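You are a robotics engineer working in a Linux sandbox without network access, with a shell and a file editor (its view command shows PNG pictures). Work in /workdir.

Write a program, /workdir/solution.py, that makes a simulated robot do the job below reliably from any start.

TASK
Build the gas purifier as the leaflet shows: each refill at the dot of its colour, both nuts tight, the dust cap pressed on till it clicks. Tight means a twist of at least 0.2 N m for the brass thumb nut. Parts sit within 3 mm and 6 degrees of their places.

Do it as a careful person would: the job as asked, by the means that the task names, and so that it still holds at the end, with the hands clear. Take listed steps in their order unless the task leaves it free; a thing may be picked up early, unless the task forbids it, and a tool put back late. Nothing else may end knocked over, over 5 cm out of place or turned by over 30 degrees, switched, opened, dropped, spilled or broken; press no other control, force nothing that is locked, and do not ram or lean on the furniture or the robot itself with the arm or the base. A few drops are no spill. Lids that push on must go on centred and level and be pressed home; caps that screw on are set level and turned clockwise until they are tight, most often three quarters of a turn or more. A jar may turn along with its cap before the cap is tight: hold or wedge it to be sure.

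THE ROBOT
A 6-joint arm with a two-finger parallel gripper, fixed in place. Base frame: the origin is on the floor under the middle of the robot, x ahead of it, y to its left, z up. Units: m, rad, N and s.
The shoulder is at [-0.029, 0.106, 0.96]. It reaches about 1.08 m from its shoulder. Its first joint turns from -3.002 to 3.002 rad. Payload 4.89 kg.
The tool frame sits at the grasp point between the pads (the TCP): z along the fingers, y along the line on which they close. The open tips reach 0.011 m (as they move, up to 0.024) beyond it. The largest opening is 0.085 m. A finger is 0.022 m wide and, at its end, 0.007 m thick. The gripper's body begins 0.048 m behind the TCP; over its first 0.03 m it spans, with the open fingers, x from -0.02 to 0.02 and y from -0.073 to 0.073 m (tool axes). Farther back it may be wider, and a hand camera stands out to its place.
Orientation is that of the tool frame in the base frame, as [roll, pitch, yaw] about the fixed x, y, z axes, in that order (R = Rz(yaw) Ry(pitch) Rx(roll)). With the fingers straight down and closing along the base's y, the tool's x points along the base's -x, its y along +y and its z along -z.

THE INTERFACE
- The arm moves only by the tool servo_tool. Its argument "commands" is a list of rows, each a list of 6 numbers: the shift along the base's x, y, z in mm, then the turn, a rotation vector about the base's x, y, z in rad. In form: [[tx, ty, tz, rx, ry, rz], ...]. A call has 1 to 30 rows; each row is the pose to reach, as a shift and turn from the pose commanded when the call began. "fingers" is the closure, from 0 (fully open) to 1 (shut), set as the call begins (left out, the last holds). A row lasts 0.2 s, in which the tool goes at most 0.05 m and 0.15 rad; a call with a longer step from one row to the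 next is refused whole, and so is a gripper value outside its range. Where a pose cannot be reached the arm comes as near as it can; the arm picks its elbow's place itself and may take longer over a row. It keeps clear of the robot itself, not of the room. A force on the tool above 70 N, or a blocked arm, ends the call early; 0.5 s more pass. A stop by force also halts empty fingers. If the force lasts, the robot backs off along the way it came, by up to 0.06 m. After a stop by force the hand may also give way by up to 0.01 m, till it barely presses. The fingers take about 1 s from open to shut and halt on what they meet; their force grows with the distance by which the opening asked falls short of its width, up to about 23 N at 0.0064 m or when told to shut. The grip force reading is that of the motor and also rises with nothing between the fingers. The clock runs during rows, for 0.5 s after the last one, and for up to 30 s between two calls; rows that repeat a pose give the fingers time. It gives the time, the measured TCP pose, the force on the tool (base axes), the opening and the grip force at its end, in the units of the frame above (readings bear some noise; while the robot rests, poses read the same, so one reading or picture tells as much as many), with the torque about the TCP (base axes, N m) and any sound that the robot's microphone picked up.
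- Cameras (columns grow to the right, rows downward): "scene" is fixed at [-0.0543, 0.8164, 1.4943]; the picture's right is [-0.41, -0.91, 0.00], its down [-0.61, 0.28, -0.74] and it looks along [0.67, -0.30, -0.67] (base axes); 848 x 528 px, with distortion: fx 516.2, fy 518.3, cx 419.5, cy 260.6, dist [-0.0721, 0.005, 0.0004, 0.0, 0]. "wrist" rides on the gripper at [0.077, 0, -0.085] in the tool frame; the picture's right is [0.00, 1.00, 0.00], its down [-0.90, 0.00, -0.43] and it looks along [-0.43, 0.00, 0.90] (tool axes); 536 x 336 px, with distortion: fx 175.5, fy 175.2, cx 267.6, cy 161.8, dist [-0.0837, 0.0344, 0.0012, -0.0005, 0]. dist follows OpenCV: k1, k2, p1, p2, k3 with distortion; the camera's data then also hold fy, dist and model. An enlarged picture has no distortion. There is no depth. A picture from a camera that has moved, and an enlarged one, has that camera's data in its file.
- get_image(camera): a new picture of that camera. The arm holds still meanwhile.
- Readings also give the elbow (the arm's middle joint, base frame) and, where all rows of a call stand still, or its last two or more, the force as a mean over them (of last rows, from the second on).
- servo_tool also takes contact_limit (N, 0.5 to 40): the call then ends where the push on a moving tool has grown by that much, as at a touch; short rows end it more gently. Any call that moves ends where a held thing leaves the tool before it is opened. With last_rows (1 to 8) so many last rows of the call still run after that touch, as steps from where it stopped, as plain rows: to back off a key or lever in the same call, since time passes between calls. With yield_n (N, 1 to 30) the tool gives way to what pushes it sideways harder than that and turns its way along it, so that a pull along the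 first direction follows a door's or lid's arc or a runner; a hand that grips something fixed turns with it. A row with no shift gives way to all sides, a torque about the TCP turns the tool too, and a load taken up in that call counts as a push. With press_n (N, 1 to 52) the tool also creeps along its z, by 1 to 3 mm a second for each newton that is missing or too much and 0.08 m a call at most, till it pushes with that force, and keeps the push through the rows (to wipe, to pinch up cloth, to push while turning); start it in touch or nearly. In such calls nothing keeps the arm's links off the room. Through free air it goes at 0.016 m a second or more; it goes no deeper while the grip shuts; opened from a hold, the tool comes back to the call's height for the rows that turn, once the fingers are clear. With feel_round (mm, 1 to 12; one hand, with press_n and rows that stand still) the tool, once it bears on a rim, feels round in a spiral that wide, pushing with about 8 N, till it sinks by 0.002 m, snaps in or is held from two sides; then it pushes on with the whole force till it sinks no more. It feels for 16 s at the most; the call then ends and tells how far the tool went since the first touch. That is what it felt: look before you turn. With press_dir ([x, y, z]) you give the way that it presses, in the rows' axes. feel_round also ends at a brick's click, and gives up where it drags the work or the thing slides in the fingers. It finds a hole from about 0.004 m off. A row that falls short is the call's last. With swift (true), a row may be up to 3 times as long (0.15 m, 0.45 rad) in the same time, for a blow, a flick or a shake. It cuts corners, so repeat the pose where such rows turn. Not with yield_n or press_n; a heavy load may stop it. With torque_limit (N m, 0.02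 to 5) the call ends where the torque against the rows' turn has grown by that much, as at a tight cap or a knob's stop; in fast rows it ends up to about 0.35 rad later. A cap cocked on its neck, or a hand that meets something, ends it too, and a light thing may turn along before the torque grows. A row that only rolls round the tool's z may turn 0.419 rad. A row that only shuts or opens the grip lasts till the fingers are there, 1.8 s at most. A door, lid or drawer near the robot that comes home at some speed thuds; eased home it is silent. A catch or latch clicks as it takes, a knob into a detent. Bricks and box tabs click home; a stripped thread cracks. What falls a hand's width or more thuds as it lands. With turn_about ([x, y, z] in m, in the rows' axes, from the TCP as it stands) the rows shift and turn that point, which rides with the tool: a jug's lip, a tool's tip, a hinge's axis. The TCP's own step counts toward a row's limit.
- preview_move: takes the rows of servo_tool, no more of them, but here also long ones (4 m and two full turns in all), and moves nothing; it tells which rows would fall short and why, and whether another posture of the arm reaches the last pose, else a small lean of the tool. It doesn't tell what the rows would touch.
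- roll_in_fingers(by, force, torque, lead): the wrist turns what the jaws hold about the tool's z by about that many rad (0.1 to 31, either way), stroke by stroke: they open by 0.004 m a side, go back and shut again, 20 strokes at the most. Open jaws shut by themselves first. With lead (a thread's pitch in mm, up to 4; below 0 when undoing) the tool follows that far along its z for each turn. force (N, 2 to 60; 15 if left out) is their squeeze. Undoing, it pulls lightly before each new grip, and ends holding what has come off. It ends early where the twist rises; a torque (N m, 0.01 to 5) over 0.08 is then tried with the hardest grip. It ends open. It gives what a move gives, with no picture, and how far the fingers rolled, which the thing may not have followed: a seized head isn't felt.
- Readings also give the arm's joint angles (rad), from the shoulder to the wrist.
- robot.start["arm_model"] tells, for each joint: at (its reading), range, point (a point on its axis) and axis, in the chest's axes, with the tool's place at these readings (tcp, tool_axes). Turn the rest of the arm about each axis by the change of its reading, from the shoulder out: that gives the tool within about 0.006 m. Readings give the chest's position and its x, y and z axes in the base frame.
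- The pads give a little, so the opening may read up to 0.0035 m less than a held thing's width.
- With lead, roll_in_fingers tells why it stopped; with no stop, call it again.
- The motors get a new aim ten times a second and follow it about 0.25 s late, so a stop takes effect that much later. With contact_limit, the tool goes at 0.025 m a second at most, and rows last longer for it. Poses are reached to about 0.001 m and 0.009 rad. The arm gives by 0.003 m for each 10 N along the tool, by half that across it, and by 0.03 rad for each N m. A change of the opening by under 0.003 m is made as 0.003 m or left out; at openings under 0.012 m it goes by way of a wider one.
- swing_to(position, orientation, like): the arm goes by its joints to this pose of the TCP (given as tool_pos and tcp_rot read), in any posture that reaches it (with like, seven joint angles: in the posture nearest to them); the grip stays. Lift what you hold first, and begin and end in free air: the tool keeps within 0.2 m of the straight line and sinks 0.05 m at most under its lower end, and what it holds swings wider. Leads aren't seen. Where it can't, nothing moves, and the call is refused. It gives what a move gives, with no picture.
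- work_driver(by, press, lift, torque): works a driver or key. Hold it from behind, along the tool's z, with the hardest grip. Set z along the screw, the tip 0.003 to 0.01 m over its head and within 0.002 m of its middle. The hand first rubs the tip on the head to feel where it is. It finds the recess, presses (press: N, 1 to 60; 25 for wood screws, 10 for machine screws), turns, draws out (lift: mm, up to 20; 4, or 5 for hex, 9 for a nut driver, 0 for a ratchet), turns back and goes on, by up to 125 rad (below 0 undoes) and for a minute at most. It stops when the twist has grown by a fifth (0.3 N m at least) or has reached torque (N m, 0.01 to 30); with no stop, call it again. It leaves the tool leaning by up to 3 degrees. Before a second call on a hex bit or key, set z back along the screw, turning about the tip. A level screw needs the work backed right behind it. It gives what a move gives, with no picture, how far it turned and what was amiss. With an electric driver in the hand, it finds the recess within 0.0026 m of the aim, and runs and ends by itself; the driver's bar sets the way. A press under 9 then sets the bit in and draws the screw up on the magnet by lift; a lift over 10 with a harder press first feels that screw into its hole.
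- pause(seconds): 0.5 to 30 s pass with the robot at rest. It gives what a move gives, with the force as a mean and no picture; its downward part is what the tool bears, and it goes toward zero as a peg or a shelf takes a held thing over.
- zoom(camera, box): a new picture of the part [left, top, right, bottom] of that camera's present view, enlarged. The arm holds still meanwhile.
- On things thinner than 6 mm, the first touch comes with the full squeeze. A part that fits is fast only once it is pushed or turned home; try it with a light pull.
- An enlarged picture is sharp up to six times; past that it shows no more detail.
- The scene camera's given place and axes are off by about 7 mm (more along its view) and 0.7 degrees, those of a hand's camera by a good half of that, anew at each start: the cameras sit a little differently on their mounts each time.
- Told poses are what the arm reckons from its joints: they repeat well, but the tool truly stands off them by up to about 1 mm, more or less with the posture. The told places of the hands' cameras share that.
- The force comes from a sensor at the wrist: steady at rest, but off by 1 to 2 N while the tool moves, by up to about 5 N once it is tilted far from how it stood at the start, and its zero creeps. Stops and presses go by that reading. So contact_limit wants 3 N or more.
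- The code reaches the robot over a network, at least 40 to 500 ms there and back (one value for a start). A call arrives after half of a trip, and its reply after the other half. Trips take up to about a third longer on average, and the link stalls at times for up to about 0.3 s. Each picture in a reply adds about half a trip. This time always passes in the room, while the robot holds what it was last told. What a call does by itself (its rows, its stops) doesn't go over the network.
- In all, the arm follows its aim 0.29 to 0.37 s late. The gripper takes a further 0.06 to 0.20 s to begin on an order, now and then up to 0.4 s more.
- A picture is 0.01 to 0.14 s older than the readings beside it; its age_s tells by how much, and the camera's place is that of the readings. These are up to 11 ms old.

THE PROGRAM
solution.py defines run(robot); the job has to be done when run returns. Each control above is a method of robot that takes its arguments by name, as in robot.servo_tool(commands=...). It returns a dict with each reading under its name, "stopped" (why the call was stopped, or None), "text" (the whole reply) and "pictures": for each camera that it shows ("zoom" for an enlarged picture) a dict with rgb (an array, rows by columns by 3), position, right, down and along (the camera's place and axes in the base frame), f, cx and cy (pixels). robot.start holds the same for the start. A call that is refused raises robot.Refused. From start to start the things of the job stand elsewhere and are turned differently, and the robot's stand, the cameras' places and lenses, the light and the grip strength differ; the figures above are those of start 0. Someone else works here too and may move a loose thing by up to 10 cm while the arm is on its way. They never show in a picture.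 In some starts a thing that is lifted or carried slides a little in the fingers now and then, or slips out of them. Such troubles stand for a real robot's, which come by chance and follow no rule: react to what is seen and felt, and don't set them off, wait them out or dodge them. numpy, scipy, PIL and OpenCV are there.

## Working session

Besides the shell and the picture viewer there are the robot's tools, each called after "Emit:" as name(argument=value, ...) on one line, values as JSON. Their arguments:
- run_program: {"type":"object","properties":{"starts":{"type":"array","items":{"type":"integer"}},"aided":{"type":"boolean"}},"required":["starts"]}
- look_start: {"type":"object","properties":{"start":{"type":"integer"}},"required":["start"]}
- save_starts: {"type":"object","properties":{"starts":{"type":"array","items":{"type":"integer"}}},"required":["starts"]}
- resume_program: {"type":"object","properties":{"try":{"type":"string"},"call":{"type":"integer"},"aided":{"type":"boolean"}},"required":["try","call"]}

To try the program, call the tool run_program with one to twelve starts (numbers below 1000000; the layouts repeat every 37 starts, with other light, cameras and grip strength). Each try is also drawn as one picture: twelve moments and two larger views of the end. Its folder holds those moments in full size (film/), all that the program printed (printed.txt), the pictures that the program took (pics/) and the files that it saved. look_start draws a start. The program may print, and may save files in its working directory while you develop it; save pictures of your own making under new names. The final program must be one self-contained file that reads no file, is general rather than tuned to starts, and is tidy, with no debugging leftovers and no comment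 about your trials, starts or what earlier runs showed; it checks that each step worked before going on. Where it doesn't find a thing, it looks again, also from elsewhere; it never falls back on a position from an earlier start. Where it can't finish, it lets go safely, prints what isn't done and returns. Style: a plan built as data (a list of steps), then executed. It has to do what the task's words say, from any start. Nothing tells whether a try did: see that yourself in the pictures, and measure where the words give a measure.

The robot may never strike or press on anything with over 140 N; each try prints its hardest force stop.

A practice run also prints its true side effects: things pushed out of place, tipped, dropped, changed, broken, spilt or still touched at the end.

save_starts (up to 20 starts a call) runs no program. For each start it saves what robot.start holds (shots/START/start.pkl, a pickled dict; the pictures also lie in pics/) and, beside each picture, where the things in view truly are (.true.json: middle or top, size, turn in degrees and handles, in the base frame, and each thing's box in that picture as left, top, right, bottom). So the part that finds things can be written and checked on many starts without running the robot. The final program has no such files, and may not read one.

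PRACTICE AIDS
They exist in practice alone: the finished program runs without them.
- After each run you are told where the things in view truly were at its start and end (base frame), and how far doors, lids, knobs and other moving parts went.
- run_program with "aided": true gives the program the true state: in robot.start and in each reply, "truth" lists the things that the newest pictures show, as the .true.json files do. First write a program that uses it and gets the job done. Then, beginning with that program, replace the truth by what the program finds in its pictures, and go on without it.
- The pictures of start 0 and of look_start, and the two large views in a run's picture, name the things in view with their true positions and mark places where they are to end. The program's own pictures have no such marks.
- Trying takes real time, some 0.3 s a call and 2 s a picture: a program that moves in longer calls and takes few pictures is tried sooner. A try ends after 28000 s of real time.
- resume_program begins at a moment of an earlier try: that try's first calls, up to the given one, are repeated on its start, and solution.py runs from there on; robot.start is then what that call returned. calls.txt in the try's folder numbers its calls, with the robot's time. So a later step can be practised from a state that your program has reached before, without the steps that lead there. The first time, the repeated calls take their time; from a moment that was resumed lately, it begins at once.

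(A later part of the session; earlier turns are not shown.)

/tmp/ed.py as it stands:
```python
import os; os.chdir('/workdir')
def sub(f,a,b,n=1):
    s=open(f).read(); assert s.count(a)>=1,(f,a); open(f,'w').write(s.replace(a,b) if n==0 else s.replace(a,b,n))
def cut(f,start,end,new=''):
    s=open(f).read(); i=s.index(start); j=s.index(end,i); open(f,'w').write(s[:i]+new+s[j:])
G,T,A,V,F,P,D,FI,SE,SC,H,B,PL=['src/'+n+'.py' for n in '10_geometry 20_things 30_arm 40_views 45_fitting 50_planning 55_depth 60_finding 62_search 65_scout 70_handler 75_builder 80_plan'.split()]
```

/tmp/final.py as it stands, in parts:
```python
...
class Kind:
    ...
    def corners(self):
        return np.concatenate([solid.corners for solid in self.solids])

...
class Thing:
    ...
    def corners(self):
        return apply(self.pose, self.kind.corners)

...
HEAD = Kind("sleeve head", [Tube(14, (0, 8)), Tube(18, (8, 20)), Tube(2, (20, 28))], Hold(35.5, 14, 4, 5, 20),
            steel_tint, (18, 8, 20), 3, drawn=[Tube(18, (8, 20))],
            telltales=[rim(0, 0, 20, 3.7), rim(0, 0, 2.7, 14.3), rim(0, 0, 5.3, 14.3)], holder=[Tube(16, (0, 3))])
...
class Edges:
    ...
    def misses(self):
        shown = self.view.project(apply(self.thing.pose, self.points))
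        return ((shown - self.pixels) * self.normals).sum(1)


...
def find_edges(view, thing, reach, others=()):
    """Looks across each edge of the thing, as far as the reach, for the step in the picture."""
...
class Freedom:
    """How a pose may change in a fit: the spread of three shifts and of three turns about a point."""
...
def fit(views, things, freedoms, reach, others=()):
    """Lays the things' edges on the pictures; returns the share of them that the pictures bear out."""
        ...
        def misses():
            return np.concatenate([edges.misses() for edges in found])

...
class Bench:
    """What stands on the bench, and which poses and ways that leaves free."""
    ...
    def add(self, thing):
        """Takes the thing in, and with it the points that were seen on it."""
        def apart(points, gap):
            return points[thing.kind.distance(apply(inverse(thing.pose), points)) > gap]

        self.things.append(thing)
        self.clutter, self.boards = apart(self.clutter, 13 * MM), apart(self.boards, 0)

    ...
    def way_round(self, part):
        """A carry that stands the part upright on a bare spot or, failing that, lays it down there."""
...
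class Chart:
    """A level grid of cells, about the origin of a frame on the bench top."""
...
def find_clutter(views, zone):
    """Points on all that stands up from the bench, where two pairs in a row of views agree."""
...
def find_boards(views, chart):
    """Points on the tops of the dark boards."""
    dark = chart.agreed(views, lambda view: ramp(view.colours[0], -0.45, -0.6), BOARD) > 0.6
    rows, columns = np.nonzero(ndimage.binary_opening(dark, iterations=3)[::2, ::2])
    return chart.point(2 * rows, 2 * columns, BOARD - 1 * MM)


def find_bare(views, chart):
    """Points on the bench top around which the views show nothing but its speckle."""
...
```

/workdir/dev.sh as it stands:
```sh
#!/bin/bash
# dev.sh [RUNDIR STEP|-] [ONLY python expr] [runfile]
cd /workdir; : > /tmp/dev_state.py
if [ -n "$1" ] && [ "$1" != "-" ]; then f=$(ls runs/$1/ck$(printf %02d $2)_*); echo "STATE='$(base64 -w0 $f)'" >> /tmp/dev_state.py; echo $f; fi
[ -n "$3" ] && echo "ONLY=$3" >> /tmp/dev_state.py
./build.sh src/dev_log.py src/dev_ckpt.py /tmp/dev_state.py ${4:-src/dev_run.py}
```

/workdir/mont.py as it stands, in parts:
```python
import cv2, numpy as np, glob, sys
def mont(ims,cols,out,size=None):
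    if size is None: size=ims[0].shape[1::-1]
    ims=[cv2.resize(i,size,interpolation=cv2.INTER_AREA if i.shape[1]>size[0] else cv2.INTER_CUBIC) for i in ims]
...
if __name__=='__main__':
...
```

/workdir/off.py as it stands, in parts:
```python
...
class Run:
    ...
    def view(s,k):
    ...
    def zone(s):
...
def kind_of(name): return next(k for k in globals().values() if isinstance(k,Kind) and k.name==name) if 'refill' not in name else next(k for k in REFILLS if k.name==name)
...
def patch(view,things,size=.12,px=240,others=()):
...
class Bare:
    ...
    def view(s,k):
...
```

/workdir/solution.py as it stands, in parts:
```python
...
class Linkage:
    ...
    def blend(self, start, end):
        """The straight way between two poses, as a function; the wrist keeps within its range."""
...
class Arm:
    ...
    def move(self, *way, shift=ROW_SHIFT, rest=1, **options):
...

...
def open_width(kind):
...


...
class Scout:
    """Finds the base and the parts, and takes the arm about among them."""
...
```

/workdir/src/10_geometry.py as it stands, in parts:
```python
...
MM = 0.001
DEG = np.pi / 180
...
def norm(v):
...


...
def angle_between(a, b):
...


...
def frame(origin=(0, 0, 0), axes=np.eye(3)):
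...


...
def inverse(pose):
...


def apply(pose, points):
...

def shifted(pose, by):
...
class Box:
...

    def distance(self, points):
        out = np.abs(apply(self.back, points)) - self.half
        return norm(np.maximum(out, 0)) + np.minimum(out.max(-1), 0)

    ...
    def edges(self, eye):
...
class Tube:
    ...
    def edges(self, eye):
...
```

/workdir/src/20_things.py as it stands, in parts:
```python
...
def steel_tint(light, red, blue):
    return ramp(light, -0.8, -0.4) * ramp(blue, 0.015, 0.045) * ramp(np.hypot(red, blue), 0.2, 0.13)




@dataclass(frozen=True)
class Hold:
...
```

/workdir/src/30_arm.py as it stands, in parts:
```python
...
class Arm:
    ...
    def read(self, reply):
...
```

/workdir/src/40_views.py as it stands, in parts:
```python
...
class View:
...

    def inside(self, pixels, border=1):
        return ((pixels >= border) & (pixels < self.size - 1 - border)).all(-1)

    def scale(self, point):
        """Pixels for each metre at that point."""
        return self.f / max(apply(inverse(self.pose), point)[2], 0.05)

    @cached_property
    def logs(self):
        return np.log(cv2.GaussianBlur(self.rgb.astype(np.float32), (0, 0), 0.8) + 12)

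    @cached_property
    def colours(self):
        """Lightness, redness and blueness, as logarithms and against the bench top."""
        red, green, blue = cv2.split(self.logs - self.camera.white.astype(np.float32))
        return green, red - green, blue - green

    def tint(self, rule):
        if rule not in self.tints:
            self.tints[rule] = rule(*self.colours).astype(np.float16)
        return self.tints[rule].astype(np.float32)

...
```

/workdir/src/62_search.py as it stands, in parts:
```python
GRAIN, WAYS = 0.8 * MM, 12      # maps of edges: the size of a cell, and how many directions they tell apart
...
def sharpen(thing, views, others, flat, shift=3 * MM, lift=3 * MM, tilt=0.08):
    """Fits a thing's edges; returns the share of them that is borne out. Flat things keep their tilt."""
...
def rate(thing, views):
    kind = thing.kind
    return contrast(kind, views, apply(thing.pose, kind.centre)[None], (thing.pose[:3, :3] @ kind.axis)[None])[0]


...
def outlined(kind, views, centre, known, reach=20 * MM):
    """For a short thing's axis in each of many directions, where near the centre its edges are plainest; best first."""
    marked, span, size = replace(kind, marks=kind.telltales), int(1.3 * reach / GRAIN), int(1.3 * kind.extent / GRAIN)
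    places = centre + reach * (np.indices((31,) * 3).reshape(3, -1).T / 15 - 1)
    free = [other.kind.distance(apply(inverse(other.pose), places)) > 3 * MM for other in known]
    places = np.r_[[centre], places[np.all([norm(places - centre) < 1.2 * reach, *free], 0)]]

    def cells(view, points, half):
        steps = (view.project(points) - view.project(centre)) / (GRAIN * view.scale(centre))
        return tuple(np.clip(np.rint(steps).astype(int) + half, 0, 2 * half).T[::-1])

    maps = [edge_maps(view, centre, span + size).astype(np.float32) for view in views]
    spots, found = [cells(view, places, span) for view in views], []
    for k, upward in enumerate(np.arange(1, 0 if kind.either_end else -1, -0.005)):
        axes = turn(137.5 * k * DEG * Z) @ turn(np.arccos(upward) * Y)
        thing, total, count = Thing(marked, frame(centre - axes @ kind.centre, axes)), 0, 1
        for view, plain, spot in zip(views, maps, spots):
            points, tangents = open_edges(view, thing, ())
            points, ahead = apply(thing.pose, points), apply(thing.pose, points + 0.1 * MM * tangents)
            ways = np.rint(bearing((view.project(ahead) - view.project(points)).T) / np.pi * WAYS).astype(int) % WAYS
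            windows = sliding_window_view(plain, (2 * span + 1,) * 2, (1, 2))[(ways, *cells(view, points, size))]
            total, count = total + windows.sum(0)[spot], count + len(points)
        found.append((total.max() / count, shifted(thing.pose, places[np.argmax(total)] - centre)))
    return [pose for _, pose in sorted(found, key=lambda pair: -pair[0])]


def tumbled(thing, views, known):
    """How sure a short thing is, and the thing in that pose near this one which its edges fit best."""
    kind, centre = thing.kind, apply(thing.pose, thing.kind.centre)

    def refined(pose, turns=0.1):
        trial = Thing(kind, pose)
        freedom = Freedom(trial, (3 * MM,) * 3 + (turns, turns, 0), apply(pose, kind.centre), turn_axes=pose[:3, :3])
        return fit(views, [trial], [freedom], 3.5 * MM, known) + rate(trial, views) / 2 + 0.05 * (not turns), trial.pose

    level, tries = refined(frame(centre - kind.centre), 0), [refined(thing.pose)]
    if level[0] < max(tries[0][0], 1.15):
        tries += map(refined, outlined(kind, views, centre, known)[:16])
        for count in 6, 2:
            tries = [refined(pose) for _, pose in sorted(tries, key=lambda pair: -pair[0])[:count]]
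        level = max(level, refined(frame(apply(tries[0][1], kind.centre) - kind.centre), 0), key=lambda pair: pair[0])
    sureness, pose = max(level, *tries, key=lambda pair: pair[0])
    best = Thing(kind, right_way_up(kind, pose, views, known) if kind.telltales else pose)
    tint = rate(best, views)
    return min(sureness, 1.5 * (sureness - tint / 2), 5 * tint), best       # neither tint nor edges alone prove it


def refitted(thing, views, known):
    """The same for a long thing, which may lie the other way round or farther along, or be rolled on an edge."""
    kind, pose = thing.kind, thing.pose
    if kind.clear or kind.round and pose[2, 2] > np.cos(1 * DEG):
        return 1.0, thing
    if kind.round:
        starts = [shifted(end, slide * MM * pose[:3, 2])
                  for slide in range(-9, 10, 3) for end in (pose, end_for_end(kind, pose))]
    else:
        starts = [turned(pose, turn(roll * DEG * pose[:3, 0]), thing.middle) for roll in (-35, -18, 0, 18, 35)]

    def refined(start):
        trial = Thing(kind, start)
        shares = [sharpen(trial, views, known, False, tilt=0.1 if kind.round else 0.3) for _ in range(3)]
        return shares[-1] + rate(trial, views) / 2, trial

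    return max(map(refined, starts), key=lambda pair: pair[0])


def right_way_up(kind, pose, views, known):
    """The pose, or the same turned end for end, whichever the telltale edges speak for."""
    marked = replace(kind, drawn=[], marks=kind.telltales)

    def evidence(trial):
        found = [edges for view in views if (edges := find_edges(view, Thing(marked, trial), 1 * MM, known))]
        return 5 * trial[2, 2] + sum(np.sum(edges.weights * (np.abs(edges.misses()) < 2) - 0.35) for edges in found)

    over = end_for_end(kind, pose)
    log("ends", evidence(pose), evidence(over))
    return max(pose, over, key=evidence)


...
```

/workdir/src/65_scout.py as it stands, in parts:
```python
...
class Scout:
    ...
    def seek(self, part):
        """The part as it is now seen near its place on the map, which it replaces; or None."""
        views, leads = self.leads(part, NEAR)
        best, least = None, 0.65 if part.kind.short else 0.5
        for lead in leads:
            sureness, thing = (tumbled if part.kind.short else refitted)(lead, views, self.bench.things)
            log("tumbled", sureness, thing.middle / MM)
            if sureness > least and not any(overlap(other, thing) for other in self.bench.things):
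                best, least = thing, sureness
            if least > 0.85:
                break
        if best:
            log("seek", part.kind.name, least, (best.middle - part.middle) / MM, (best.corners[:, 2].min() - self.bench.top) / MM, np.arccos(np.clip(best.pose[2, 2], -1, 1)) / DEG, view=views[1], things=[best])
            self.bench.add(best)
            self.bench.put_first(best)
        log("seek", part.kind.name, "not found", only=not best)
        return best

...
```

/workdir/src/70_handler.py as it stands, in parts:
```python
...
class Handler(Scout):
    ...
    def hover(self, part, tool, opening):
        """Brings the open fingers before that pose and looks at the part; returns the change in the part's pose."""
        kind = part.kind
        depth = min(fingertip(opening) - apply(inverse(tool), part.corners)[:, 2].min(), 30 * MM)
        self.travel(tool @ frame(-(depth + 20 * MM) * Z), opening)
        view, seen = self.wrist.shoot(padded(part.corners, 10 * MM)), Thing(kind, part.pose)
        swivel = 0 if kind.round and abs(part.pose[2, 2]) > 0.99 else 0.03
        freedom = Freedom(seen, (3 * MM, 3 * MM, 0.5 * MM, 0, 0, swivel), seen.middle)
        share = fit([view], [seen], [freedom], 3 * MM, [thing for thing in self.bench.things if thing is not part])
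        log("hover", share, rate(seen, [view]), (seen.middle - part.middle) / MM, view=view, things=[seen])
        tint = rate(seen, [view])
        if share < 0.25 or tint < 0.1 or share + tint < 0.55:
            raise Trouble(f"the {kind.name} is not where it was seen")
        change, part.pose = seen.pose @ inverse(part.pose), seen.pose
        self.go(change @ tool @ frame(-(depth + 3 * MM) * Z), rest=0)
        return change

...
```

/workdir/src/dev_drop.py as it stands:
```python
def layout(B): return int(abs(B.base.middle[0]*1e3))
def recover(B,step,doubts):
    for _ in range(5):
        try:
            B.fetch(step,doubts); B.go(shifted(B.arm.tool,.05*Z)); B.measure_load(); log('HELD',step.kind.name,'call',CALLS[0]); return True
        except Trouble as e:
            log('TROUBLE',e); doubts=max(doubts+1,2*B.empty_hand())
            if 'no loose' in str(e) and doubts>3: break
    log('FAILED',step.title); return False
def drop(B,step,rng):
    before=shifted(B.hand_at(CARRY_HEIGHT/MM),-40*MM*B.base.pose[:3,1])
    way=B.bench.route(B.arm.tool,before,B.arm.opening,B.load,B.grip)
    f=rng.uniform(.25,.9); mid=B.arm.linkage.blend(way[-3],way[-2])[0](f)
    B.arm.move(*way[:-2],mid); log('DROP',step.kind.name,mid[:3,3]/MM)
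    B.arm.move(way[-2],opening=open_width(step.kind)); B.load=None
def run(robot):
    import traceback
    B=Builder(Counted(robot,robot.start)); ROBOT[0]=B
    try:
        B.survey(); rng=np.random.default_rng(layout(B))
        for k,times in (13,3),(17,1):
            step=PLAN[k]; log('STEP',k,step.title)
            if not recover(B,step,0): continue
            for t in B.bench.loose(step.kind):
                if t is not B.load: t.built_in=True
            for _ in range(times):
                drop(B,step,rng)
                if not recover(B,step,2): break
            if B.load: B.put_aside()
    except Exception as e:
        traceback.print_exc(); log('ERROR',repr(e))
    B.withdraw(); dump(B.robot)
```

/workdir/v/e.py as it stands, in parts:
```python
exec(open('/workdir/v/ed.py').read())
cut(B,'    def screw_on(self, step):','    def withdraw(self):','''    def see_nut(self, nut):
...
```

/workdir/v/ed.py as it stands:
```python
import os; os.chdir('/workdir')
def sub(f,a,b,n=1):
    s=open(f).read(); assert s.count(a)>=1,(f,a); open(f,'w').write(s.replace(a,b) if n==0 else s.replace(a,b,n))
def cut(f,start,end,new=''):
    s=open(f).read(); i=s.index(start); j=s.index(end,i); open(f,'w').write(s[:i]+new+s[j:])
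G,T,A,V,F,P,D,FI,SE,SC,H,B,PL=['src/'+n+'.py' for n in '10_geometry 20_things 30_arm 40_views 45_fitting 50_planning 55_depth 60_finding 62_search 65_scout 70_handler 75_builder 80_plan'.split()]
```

```bash
cd /workdir; cat > v/e1.py <<'EOF'
exec(open('/workdir/v/ed.py').read())
sub(H,'''        tint = rate(seen, [view])
        if share < 0.25 or tint < 0.1 or share + tint < 0.55:
''','''        tint = max(rate(seen, [view]), 0)       # an empty holder has none, but no more may steel that lies on its side
        if share < 0.25 or share + tint < 0.45 or part.upright and tint < 0.1:
''')
cut(SE,'def tumbled(thing','def refitted(','''def tumbled(thing, views, bench):
    """How sure a short thing is, and the thing in that pose near this one which its edges fit best."""
    kind, known = thing.kind, bench.things

    def refined(pose, level=False):
        centre, turns = apply(pose, kind.centre), 0 if level else 0.1
        trial = Thing(kind, frame(centre - kind.centre)) if level else Thing(kind.marked, pose)
        freedom = Freedom(trial, (3 * MM,) * 3 + (turns, turns, 0), centre, turn_axes=trial.pose[:3, :3])
        share = fit(views, [trial], [freedom], 3.5 * MM, known)
        sunk = max(bench.top - trial.corners[:, 2].min() - 3 * MM, 0)
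        sureness = min(share + rate(trial, views) / 2, 2 * share)       # tint alone proves nothing
        return sureness + 0.05 * level - 30 * sunk, trial.pose

    flat, tries = refined(thing.pose, level=True), [refined(thing.pose)]
    if flat[0] < max(tries[0][0], 1.15):
        tries += map(refined, outlined(kind, views, apply(thing.pose, kind.centre), known)[:16])
        for count in 6, 2:
            tries = [refined(pose) for _, pose in sorted(tries, key=lambda pair: -pair[0])[:count]]
        tries.append(refined(tries[0][1], level=True))
    sureness, pose = max(flat, *tries, key=lambda pair: pair[0])
    return sureness, Thing(kind, right_way_up(kind, pose, views, bench) if kind.telltales else pose)


''')
sub(SE,'def refitted(thing, views, known):','def refitted(thing, views, bench):')
sub(SE,'sharpen(trial, views, known, False, tilt=','sharpen(trial, views, bench.things, False, tilt=')
sub(SE,'def right_way_up(kind, pose, views, known):','def right_way_up(kind, pose, views, bench):')
sub(SE,'''        found = [edges for view in views if (edges := find_edges(view, Thing(marked, trial), 1 * MM, known))]
        return 5 * trial[2, 2] + sum(np.sum(edges.weights * (np.abs(edges.misses()) < 2) - 0.35) for edges in found)
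''','''        found = [edges for view in views if (edges := find_edges(view, Thing(marked, trial), 1 * MM, bench.things))]
        sunk = max(bench.top - apply(trial, kind.corners)[:, 2].min() - 3 * MM, 0)
        return (sum(np.sum(edges.weights * (np.abs(edges.misses()) < 2) - 0.35) for edges in found)
                + 5 * trial[2, 2] - 5 * sunk / MM)
''')
sub(SE,'''    marked, span, size = replace(kind, marks=kind.telltales), int(1.3 * reach / GRAIN), int(1.3 * kind.extent / GRAIN)
''','''    span, size = int(1.3 * reach / GRAIN), int(1.3 * kind.extent / GRAIN)
''')
sub(SE,'thing, total, count = Thing(marked, frame','thing, total, count = Thing(kind.marked, frame')
sub(T,'''    def distance(self, points):
        return np.min([solid''','''    @cached_property
    def marked(self):
        """The same, with the telltales among its edges."""
        return replace(self, marks=[*self.marks, *self.telltales])

    def distance(self, points):
        return np.min([solid''')
sub(T,'''0.2, 0.13)




@dataclass''','''0.2, 0.13)


@dataclass''')
sub(SC,'(lead, views, self.bench.things)','(lead, views, self.bench)')
sub(SC,'0.65 if part.kind.short else 0.5','0.66 if part.kind.short else 0.5')
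EOF
python3 v/e1.py
cat > v/t2.py <<'EOF'
exec(open('/workdir/off.py').read())
cases=[(d,n,vs,p,True) for d,n,p,vs,i in pickle.load(open('v/tumb.pkl','rb')) if n!='seal ring' and '043_' not in d]
H=pickle.load(open('v/heads0.pkl','rb'))+pickle.load(open('v/heads1.pkl','rb')); H.sort(key=lambda c:c[0])
cases+=[c for c in H if c[4]]+[c for c in H if not c[4]][::3]
rng=np.random.default_rng(1); R=None
for j,(d,n,vs,p,ok) in enumerate(cases):
    off=rng.normal(size=3)*3*MM
    if j%2!=int(sys.argv[1]): continue
    if R is None or not R.d.endswith(d): R=Run('/workdir/'+d)
    k=kind_of(n); views=[R.view(v) for v in vs]; R.cache={}; e=[e for e in R.log if e['view']==vs[0]][0]; R.W.pose=e['cam']; T=Thing(k,p)
    known=[Thing(kind_of(a),b) for a,b in e.get('all',[])]; b=Bench(None,R.base.pose[2,3]-MM); b.things=[t for t in known if not (t.kind is k and norm(t.middle-T.middle)<30*MM)]
    lead=Thing(k,frame(apply(p,k.centre)+off-k.centre))
    t0=time.time(); s,B=tumbled(lead,views,b); a=angle_between(B.pose[:3,2],p[:3,2])/DEG
    print(ok,d[5:],vs[0],f'{n:12s}',f'{np.arccos(p[2,2])/DEG:3.0f}',f"{s:.2f} {norm(B.middle-T.middle)/MM:4.1f}mm {min(a,180-a) if k.either_end else a:3.0f}d low {(B.corners[:,2].min()-b.top)/MM:.0f} {time.time()-t0:3.0f}s",flush=True)
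EOF
(timeout 400 python3 v/t2.py 0 > /tmp/o1 2>&1 &  timeout 400 python3 v/t2.py 1 > /tmp/o2 2>&1; wait); cat /tmp/o1 /tmp/o2 | sort
```

```text
False 057_start17 157 sleeve head   81 0.45  1.5mm   0d low 15  12s
False 057_start17 65 sleeve head   62 0.37 10.2mm 177d low 26  10s
False 057_start17 81 sleeve head  121 0.45 15.3mm   1d low 1  10s
False 057_start2 187 thumb nut     58 0.48 10.8mm  57d low 28  10s
False 057_start2 193 thumb nut     63 0.44  6.4mm  78d low 26   9s
False 057_start2 243 thumb nut     63 0.57  4.6mm   1d low 33  12s
False 057_start2 269 thumb nut     60 0.61  1.2mm   0d low 33  10s
False 057_start2 290 thumb nut     59 0.66  0.3mm   0d low 32  10s
False 057_start30 59 sleeve head   50 0.58 14.7mm   0d low 1  13s
False 057_start30 71 sleeve head  101 0.40  7.1mm   0d low 13  10s
False 057_start8 178 sleeve head  122 -0.01 19.3mm  15d low -16  10s
True 047_start22 262 thumb nut      7 1.35  0.1mm   1d low 8   9s
True 048_start1 26 dust cap      89 1.03  0.2mm   1d low -1   8s
True 048_start1 29 dust cap      89 0.97  1.1mm   1d low -1   8s
True 048_start1 42 thumb nut     90 1.13  0.3mm   1d low -1   9s
True 048_start1 68 sleeve head   57 0.90  0.0mm   0d low 7  11s
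True 048_start1 79 frit          87 1.21  0.0mm   0d low -1   5s
True 048_start1 82 frit          86 1.20  0.2mm   5d low -1   6s
True 048_start5 26 dust cap      89 1.02  1.0mm   0d low -2   8s
True 048_start5 29 dust cap      89 1.03  1.1mm   1d low -1   7s
True 048_start5 47 thumb nut     90 1.07  0.6mm   1d low -0   9s
True 048_start5 57 thumb nut     93 1.00  0.3mm   0d low -1   9s
True 048_start5 84 frit          86 1.10  1.5mm   4d low -1   5s
True 048_start5 87 frit          86 1.06  1.4mm   3d low -2   6s
True 049_start1 192 thumb nut     90 1.11  0.4mm   2d low -2   9s
True 049_start1 197 thumb nut     88 0.96  1.4mm   4d low -1   8s
True 049_start11 105 frit          41 1.26  0.0mm   0d low 7   5s
True 051_start9 234 thumb nut     90 1.19  0.1mm   0d low -0  10s
True 053_start25 97 frit          47 1.10  0.2mm   3d low 8   5s
True 054_start33 238 sleeve head   18 1.01  0.2mm   0d low 8  12s
True 057_start17 228 thumb nut     91 1.07  0.7mm   1d low -1  10s
True 057_start17 40 sleeve head    0 1.16  0.0mm   0d low 9   0s
True 057_start2 117 sleeve head   88 0.79  1.0mm   2d low -1  11s
True 057_start2 121 thumb nut      0 1.27  0.0mm   0d low 9   0s
True 057_start2 40 sleeve head   90 0.86  0.3mm   0d low -1   9s
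True 057_start2 45 sleeve head   88 0.78  0.9mm   2d low -1   9s
True 057_start2 63 sleeve head   88 0.77  1.2mm   2d low -2   9s
True 057_start2 81 sleeve head   88 0.80  1.0mm   2d low -2   9s
True 057_start2 99 sleeve head   88 0.87  0.4mm   1d low -1   9s
True 057_start30 203 sleeve head   39 0.30 16.9mm  96d low 1  11s
True 057_start30 40 sleeve head  152 0.81  1.1mm  28d low -6  10s
True 057_start8 100 sleeve head   87 0.76  0.7mm   2d low -1  12s
True 057_start8 105 sleeve head    3 0.99  0.7mm   3d low 2  10s
True 057_start8 124 sleeve head   90 0.70  0.3mm   0d low -1  11s
True 057_start8 142 sleeve head   90 0.71  0.1mm   0d low -0  12s
True 057_start8 202 sleeve head   90 0.70  0.3mm   0d low -1  11s
True 057_start8 21 sleeve head    0 1.02  0.0mm   0d low 10  11s
True 057_start8 260 sleeve head   90 0.68  0.4mm   0d low -0  11s
True 057_start8 278 sleeve head   90 0.67  0.3mm   0d low -0  11s
True 057_start8 301 thumb nut     90 1.07  0.4mm   1d low -0   9s
True 057_start8 306 thumb nut     90 1.03  0.2mm   0d low 0   9s
True 057_start8 311 thumb nut      0 1.17  0.0mm   0d low 0   0s
True 057_start8 40 sleeve head    0 1.09  0.0mm   0d low 9  11s
True 057_start8 59 sleeve head  174 1.02  0.4mm   4d low 5  10s
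True 057_start8 77 sleeve head  175 1.02  0.3mm   4d low 6  12s
True 057_start8 82 sleeve head   90 0.72  0.2mm   0d low -1  11s
```

```bash
cd /workdir; cat > v/t.py <<'EOF'
exec(open('/workdir/off.py').read())
R=Run('057_start30'); vs=[R.view(k) for k in (40,41,42)]; b=Bench(None,R.base.pose[2,3]-MM); b.things=[R.base]; print(b.top)
s,B=tumbled(Thing(HEAD,frame(np.array([.6256,.3796,.7585])-HEAD.middle)),vs,b); print(s,B.middle,B.pose[:3,2])
ims=[patch(v,[Thing(HEAD.marked,B.pose)],.06,600) for v in vs]
for p in outlined(HEAD,vs,B.middle,b.things)[:8]:
    T=Thing(HEAD.marked,p)
    for _ in range(3): s=fit(vs,[T],[Freedom(T,(3*MM,)*3+(.1,.1,0),T.middle,turn_axes=T.pose[:3,:3])],3.5*MM,b.things)
    print(round(s,2),round(rate(T,vs),2),np.round(T.middle/MM,1),np.round(np.arccos(T.pose[2,2])/DEG),np.round((T.corners[:,2].min()-b.top)/MM))
mont(ims,3,'v/a.png')
EOF
timeout 200 python3 v/t.py
```

```text
0.7506031473059402
0.8086428818735648 [0.62630432 0.37997097 0.75852808] [ 1.2246468e-16  0.0000000e+00 -1.0000000e+00]
0.55 0.68 [626.3 379.9 758.5] 179.0 -6.0
0.56 0.68 [626.3 379.9 758.5] 179.0 -6.0
0.55 0.68 [626.2 379.9 758.5] 179.0 -6.0
0.55 0.68 [626.3 379.9 758.5] 179.0 -6.0
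0.55 0.68 [626.2 379.9 758.5] 179.0 -6.0
0.55 0.68 [626.2 379.9 758.5] 179.0 -6.0
0.55 0.68 [626.3 379.9 758.5] 179.0 -6.0
0.37 0.68 [627.2 380.2 755.4] 162.0 -9.0
```

View /workdir/v/a.png

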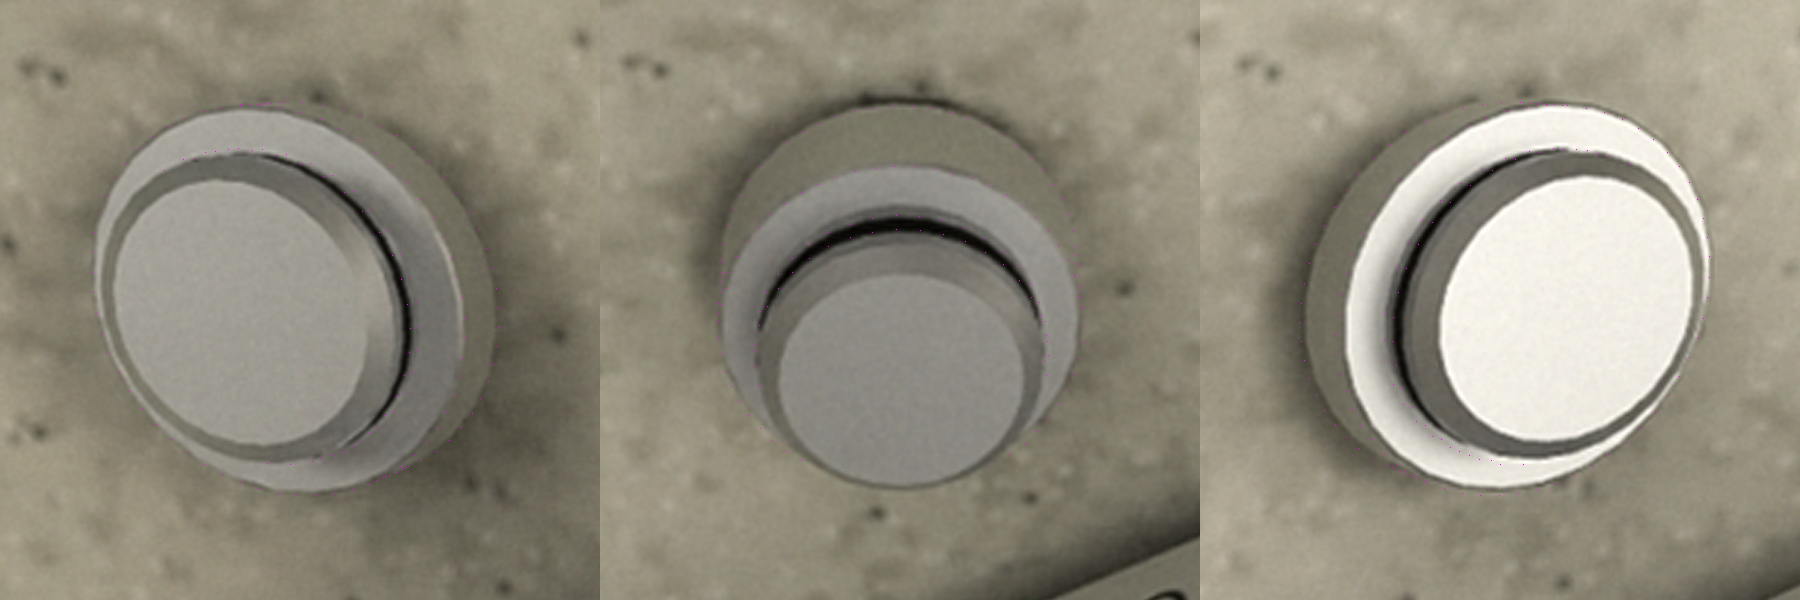

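```bash
cd /workdir; cat > v/e1.py <<'EOF'
exec(open('/workdir/v/ed.py').read())
sub(SE,'''        sunk = max(bench.top - trial.corners[:, 2].min() - 3 * MM, 0)
        sureness = min(share + rate(trial, views) / 2, 2 * share)       # tint alone proves nothing
        return sureness + 0.05 * level - 30 * sunk, trial.pose
''','''        return min(share + rate(trial, views) / 2, 2 * share) + 0.05 * level, trial.pose     # tint alone proves nothing
''')
sub(SE,'def tumbled(thing, views, bench):','def tumbled(thing, views, known):')
sub(SE,'    kind, known = thing.kind, bench.things\n','    kind = thing.kind\n')
sub(SE,'right_way_up(kind, pose, views, bench)','right_way_up(kind, pose, views, known)',0)
sub(SE,'def refitted(thing, views, bench):','def refitted(thing, views, known):')
sub(SE,'sharpen(trial, views, bench.things, False, tilt=','sharpen(trial, views, known, False, tilt=')
sub(SE,'''1 * MM, bench.things))]
        sunk = max(bench.top - apply(trial, kind.corners)[:, 2].min() - 3 * MM, 0)
        return (sum(np.sum(edges.weights * (np.abs(edges.misses()) < 2) - 0.35) for edges in found)
                + 5 * trial[2, 2] - 5 * sunk / MM)
''','''1 * MM, known))]
        return 5 * trial[2, 2] + sum(np.sum(edges.weights * (np.abs(edges.misses()) < 2) - 0.35) for edges in found)
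''')
sub(SC,'(lead, views, self.bench)','(lead, views, self.bench.things)')
sub(SC,'''        best, least = None, 0.66 if part.kind.short else 0.5
''','''        best, least = None, 0.61 if part.kind is HEAD else 0.7 if part.kind.short else 0.5      # steel is hard to see
''')
EOF
python3 v/e1.py
cat > v/t.py <<'EOF'
exec(open('/workdir/off.py').read())
R=Run('057_start30'); vs=[R.view(k) for k in (40,41,42)]; b=Bench(R.arm.linkage,R.base.pose[2,3]-MM)
views=R.views('near')[5:10]+R.views('far')[9:18]; chart=Chart(frame(np.r_[R.zone[:2,3],b.top],R.zone[:3,:3]),(.62,.33))
b.clutter=find_clutter(views[5:],chart.pose@frame([.62,.33,0])); b.boards,b.bare=find_boards(views,chart),find_bare(views,chart)
e=[e for e in R.log if e['view']==40][0]
for n,p in e['all']:
    T=Thing(kind_of(n),p)
    if norm(T.middle-[.6256,.3796,.7585])>.03: b.add(T)
s,B=tumbled(Thing(HEAD,frame(np.array([.627,.380,.765])-HEAD.middle)),vs,b.things); print(s,B.middle,B.pose[:3,2]); b.add(B)
for dz in 0,-2*MM:
    B.pose=shifted(B.pose,dz*Z)
    t0=time.time(); c=b.way_round(B); print(time.time()-t0,c and (c.cost,(c.taken@c.grip).round(3),c.left.round(2),apply(inverse(c.grip),HEAD.centre)/MM))
EOF
timeout 200 python3 v/t.py
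```

```text
0.8974152614979638 [0.6263083  0.37997108 0.75852025] [ 1.2246468e-16  0.0000000e+00 -1.0000000e+00]
3.586549758911133 (np.float64(5.588839944967327), array([[-0.612, -0.5  ,  0.612,  0.617],
       [-0.354,  0.866,  0.354,  0.375],
       [-0.707, -0.   , -0.707,  0.775],
       [ 0.   ,  0.   ,  0.   ,  1.   ]]), array([[-0.  , -0.25, -0.97,  0.49],
       [ 0.  , -0.97,  0.25,  0.42],
       [-1.  , -0.  ,  0.  ,  0.78],
       [ 0.  ,  0.  ,  0.  ,  1.  ]]), array([ 4.        ,  0.        , 19.35499978]))
1.8985052108764648 (np.float64(6.096103523406569), array([[-0.542, -0.643,  0.542,  0.62 ],
       [-0.455,  0.766,  0.455,  0.375],
       [-0.707, -0.   , -0.707,  0.776],
       [ 0.   ,  0.   ,  0.   ,  1.   ]]), array([[-0.  , -0.25, -0.97,  0.49],
       [ 0.  , -0.97,  0.25,  0.42],
       [-1.  , -0.  ,  0.  ,  0.78],
       [ 0.  ,  0.  ,  0.  ,  1.  ]]), array([ 8.        ,  0.        , 19.35499978]))
```

```bash
cd /workdir; python3 - <<'EOF'
s=open('src/dev_drop.py').read()
s=s.replace('''def recover(B,step,doubts):
    for _ in range(5):
        try:
''','''class Abort(Exception): pass
LIMIT=[1e9]; _round=Scout.look_round
def _limited(self,*a):
    if self.arm.reply['t']>LIMIT[0]: raise Abort()
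    return _round(self,*a)
Scout.look_round=_limited
def recover(B,step,doubts):
    LIMIT[0]=B.arm.reply['t']+380
    for _ in range(4):
        try:
''').replace('''        except Trouble as e:
''','''        except Abort: break
        except Trouble as e:
''').replace("rng.uniform(.25,.9)","rng.uniform(.2,.8)").replace("B.arm.move(way[-2],opening=open_width(step.kind))","B.arm.move(B.arm.linkage.blend(mid,way[-2])[0](.5),shift=25*MM,opening=open_width(step.kind))").replace("(13,3),(17,1)","(13,3),((0,4)[layout(B)%2],1)")
open('src/dev_drop.py','w').write(s)
EOF
./dev.sh - - "" src/dev_drop.py; python3 -c "
exec(open('/workdir/solution.py').read())"
```

```text
(no output)
```

Emit:
run_program(starts=[2,8,30,35], aided=true)

```text
start 2: the program ran to its end; ended at 629 s after 251 calls; force stops 0; side effects: pur head0 on the floor; picture: runs/058_start2/film.png
truly, at the start (base frame, m): purifier base middle [0.656, 0.51, 0.838], turned -65.0 degrees; red seal ring middle [0.331, 0.699, 0.768], turned -45.0 degrees; bronze frit middle [0.38, 0.749, 0.768], turned -45.0 degrees; blue moisture refill middle [0.55, 0.706, 0.794], turned -45.0 degrees; clear sleeve middle [0.98, 0.431, 0.801], turned -121.0 degrees; sleeve head middle [0.802, 0.398, 0.772], turned -118.0 degrees; red seal ring middle [0.384, 0.646, 0.768], turned -45.0 degrees; bronze frit middle [0.433, 0.695, 0.768], turned -45.0 degrees; green oxygen refill middle [0.468, 0.822, 0.794], turned -36.0 degrees; clear sleeve middle [0.806, 0.541, 0.801], turned 76.0 degrees; sleeve head middle [0.859, 0.308, 0.772], turned -45.0 degrees; red seal ring middle [0.437, 0.593, 0.768], turned -45.0 degrees; bronze frit middle [0.486, 0.642, 0.768], turned -45.0 degrees; black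 hydrocarbon refill middle [0.509, 0.778, 0.794], turned 168.0 degrees; clear sleeve middle [0.936, 0.32, 0.809], turned -101.0 degrees; sleeve head middle [0.912, 0.255, 0.772], turned -45.0 degrees
truly, at the end (base frame, m): purifier base middle [0.656, 0.51, 0.838], turned -65.0 degrees; red seal ring middle [0.331, 0.699, 0.768], turned -45.0 degrees; bronze frit middle [0.38, 0.749, 0.768], turned -45.0 degrees; blue moisture refill middle [0.55, 0.706, 0.794], turned -45.0 degrees; clear sleeve middle [0.98, 0.431, 0.801], turned -121.0 degrees; red seal ring middle [0.384, 0.646, 0.768], turned -45.0 degrees; bronze frit middle [0.433, 0.695, 0.768], turned -45.0 degrees; green oxygen refill middle [0.468, 0.822, 0.794], turned -36.0 degrees; clear sleeve middle [0.806, 0.541, 0.801], turned 76.0 degrees; sleeve head middle [0.859, 0.308, 0.772], turned -45.0 degrees; red seal ring middle [0.437, 0.593, 0.768], turned -45.0 degrees; bronze frit middle [0.425, 0.471, 0.754], turned -3.0 degrees; black hydrocarbon refill middle [0.509, 0.778, 0.794], turned 168.0 degrees; sleeve head middle [0.912, 0.255, 0.772], turned -45.0 degrees; teal clamp bar middle [0.754, 0.206, 0.767], turned -58.0 degrees; brass thumb nut middle [0.76, 0.315, 0.765], turned -45.0 degrees

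start 8: the program ran to its end; ended at 1574 s after 566 calls; force stops 0; side effects: pur head1 on the floor; picture: runs/058_start8/film.png
truly, at the start (base frame, m): purifier base middle [0.583, 0.506, 0.838], turned 150.0 degrees; red seal ring middle [0.25, 0.689, 0.768], turned -41.0 degrees; bronze frit middle [0.295, 0.742, 0.768], turned -41.0 degrees; blue moisture refill middle [0.476, 0.772, 0.794], turned -14.0 degrees; clear sleeve middle [0.722, 0.59, 0.801], turned -67.0 degrees; sleeve head middle [0.756, 0.403, 0.772], turned -77.0 degrees; red seal ring middle [0.307, 0.64, 0.768], turned -41.0 degrees; bronze frit middle [0.352, 0.694, 0.768], turned -41.0 degrees; green oxygen refill middle [0.306, 0.888, 0.762], turned 48.0 degrees; clear sleeve middle [0.906, 0.44, 0.801], turned 35.0 degrees; sleeve head middle [0.788, 0.308, 0.772], turned -45.0 degrees; red seal ring middle [0.364, 0.592, 0.768], turned -41.0 degrees; bronze frit middle [0.409, 0.645, 0.768], turned -41.0 degrees; black hydrocarbon refill middle [0.435, 0.856, 0.784], turned 138.0 degrees; clear sleeve middle [0.774, 0.527, 0.801], turned 27.0 degrees; sleeve head middle [0.841, 0.255, 0.772], turned -45.0 degrees
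truly, at the end (base frame, m): purifier base middle [0.583, 0.506, 0.838], turned 150.0 degrees; bronze frit middle [0.295, 0.742, 0.768], turned -40.0 degrees; blue moisture refill middle [0.476, 0.772, 0.794], turned -14.0 degrees; clear sleeve middle [0.722, 0.59, 0.801], turned -67.0 degrees; sleeve head middle [0.756, 0.403, 0.772], turned -77.0 degrees; red seal ring middle [0.307, 0.64, 0.768], turned -41.0 degrees; bronze frit middle [0.352, 0.693, 0.768], turned -40.0 degrees; green oxygen refill middle [0.308, 0.889, 0.762], turned 48.0 degrees; clear sleeve middle [0.906, 0.44, 0.801], turned 35.0 degrees; red seal ring middle [0.364, 0.592, 0.768], turned -40.0 degrees; bronze frit middle [0.532, 0.575, 0.781], turned -104.0 degrees; black hydrocarbon refill middle [0.435, 0.856, 0.784], turned 138.0 degrees; clear sleeve middle [0.774, 0.527, 0.801], turned 27.0 degrees; sleeve head middle [0.841, 0.255, 0.772], turned -45.0 degrees; teal clamp bar middle [0.703, 0.223, 0.772], turned -45.0 degrees; brass thumb nut middle [0.576, 0.279, 0.757], turned 138.0 degrees

start 30: the program ran to its end; ended at 601 s after 266 calls; force stops 0; side effects: none; picture: runs/058_start30/film.png
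truly, at the start (base frame, m): purifier base middle [0.667, 0.456, 0.838], turned -28.0 degrees; red seal ring middle [0.325, 0.629, 0.768], turned -45.0 degrees; bronze frit middle [0.375, 0.679, 0.768], turned -45.0 degrees; blue moisture refill middle [0.541, 0.699, 0.794], turned 179.0 degrees; clear sleeve middle [0.856, 0.466, 0.801], turned 73.0 degrees; sleeve head middle [0.806, 0.29, 0.772], turned -45.0 degrees; red seal ring middle [0.378, 0.576, 0.768], turned -45.0 degrees; bronze frit middle [0.428, 0.626, 0.768], turned -45.0 degrees; green oxygen refill middle [0.398, 0.827, 0.786], turned 71.0 degrees; clear sleeve middle [0.802, 0.54, 0.801], turned 121.0 degrees; sleeve head middle [0.879, 0.264, 0.772], turned -56.0 degrees; red seal ring middle [0.431, 0.523, 0.768], turned -45.0 degrees; bronze frit middle [0.481, 0.573, 0.768], turned -45.0 degrees; black hydrocarbon refill middle [0.488, 0.764, 0.794], turned 113.0 degrees; clear sleeve middle [0.98, 0.194, 0.809], turned -160.0 degrees; sleeve head middle [0.912, 0.184, 0.772], turned -45.0 degrees
truly, at the end (base frame, m): purifier base middle [0.667, 0.456, 0.838], turned -28.0 degrees; red seal ring middle [0.325, 0.629, 0.768], turned -45.0 degrees; bronze frit middle [0.375, 0.679, 0.768], turned -45.0 degrees; blue moisture refill middle [0.541, 0.699, 0.794], turned 179.0 degrees; clear sleeve middle [0.856, 0.466, 0.801], turned 73.0 degrees; sleeve head middle [0.476, 0.426, 0.764], turned 60.0 degrees; red seal ring middle [0.378, 0.576, 0.768], turned -45.0 degrees; bronze frit middle [0.428, 0.626, 0.768], turned -45.0 degrees; clear sleeve middle [0.802, 0.54, 0.801], turned 121.0 degrees; sleeve head middle [0.879, 0.264, 0.772], turned -56.0 degrees; red seal ring middle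 [0.431, 0.523, 0.768], turned -45.0 degrees; bronze frit middle [0.481, 0.573, 0.768], turned -45.0 degrees; black hydrocarbon refill middle [0.488, 0.764, 0.794], turned 113.0 degrees; clear sleeve middle [0.98, 0.194, 0.809], turned -160.0 degrees; sleeve head middle [0.912, 0.184, 0.772], turned -45.0 degrees; teal clamp bar middle [0.59, 0.3, 0.76], turned 134.0 degrees

start 35: the program ran to its end; ended at 1051 s after 379 calls; force stops 0; side effects: pur head0 on the floor; picture: runs/058_start35/film.png
truly, at the start (base frame, m): purifier base middle [0.591, 0.535, 0.838], turned -44.0 degrees; red seal ring middle [0.255, 0.7, 0.768], turned -45.0 degrees; bronze frit middle [0.304, 0.75, 0.768], turned -45.0 degrees; blue moisture refill middle [0.496, 0.676, 0.794], turned -129.0 degrees; clear sleeve middle [0.741, 0.433, 0.809], turned 147.0 degrees; sleeve head middle [0.735, 0.361, 0.772], turned -45.0 degrees; red seal ring middle [0.308, 0.647, 0.768], turned -45.0 degrees; bronze frit middle [0.357, 0.697, 0.768], turned -45.0 degrees; green oxygen refill middle [0.42, 0.874, 0.786], turned 61.0 degrees; clear sleeve middle [0.834, 0.469, 0.801], turned 163.0 degrees; sleeve head middle [0.788, 0.308, 0.772], turned -45.0 degrees; red seal ring middle [0.361, 0.594, 0.768], turned -45.0 degrees; bronze frit middle [0.41, 0.643, 0.768], turned -45.0 degrees; black hydrocarbon refill middle [0.464, 0.765, 0.794], turned 154.0 degrees; clear sleeve middle [0.746, 0.51, 0.801], turned -60.0 degrees; sleeve head middle [0.841, 0.255, 0.772], turned -45.0 degrees
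truly, at the end (base frame, m): purifier base middle [0.591, 0.535, 0.838], turned -44.0 degrees; red seal ring middle [0.255, 0.7, 0.768], turned -45.0 degrees; bronze frit middle [0.304, 0.75, 0.768], turned -45.0 degrees; blue moisture refill middle [0.496, 0.676, 0.794], turned -129.0 degrees; clear sleeve middle [0.741, 0.433, 0.809], turned 147.0 degrees; red seal ring middle [0.308, 0.647, 0.768], turned -45.0 degrees; bronze frit middle [0.357, 0.697, 0.768], turned -45.0 degrees; green oxygen refill middle [0.42, 0.874, 0.786], turned 61.0 degrees; clear sleeve middle [0.834, 0.469, 0.801], turned 163.0 degrees; sleeve head middle [0.788, 0.308, 0.772], turned -45.0 degrees; red seal ring middle [0.361, 0.594, 0.768], turned -45.0 degrees; bronze frit middle [0.41, 0.643, 0.768], turned -45.0 degrees; black hydrocarbon refill middle [0.464, 0.765, 0.794], turned 154.0 degrees; clear sleeve middle [0.746, 0.51, 0.801], turned -60.0 degrees; sleeve head middle [0.841, 0.255, 0.772], turned -45.0 degrees; teal clamp bar middle [0.599, 0.268, 0.761], turned 122.0 degrees
```

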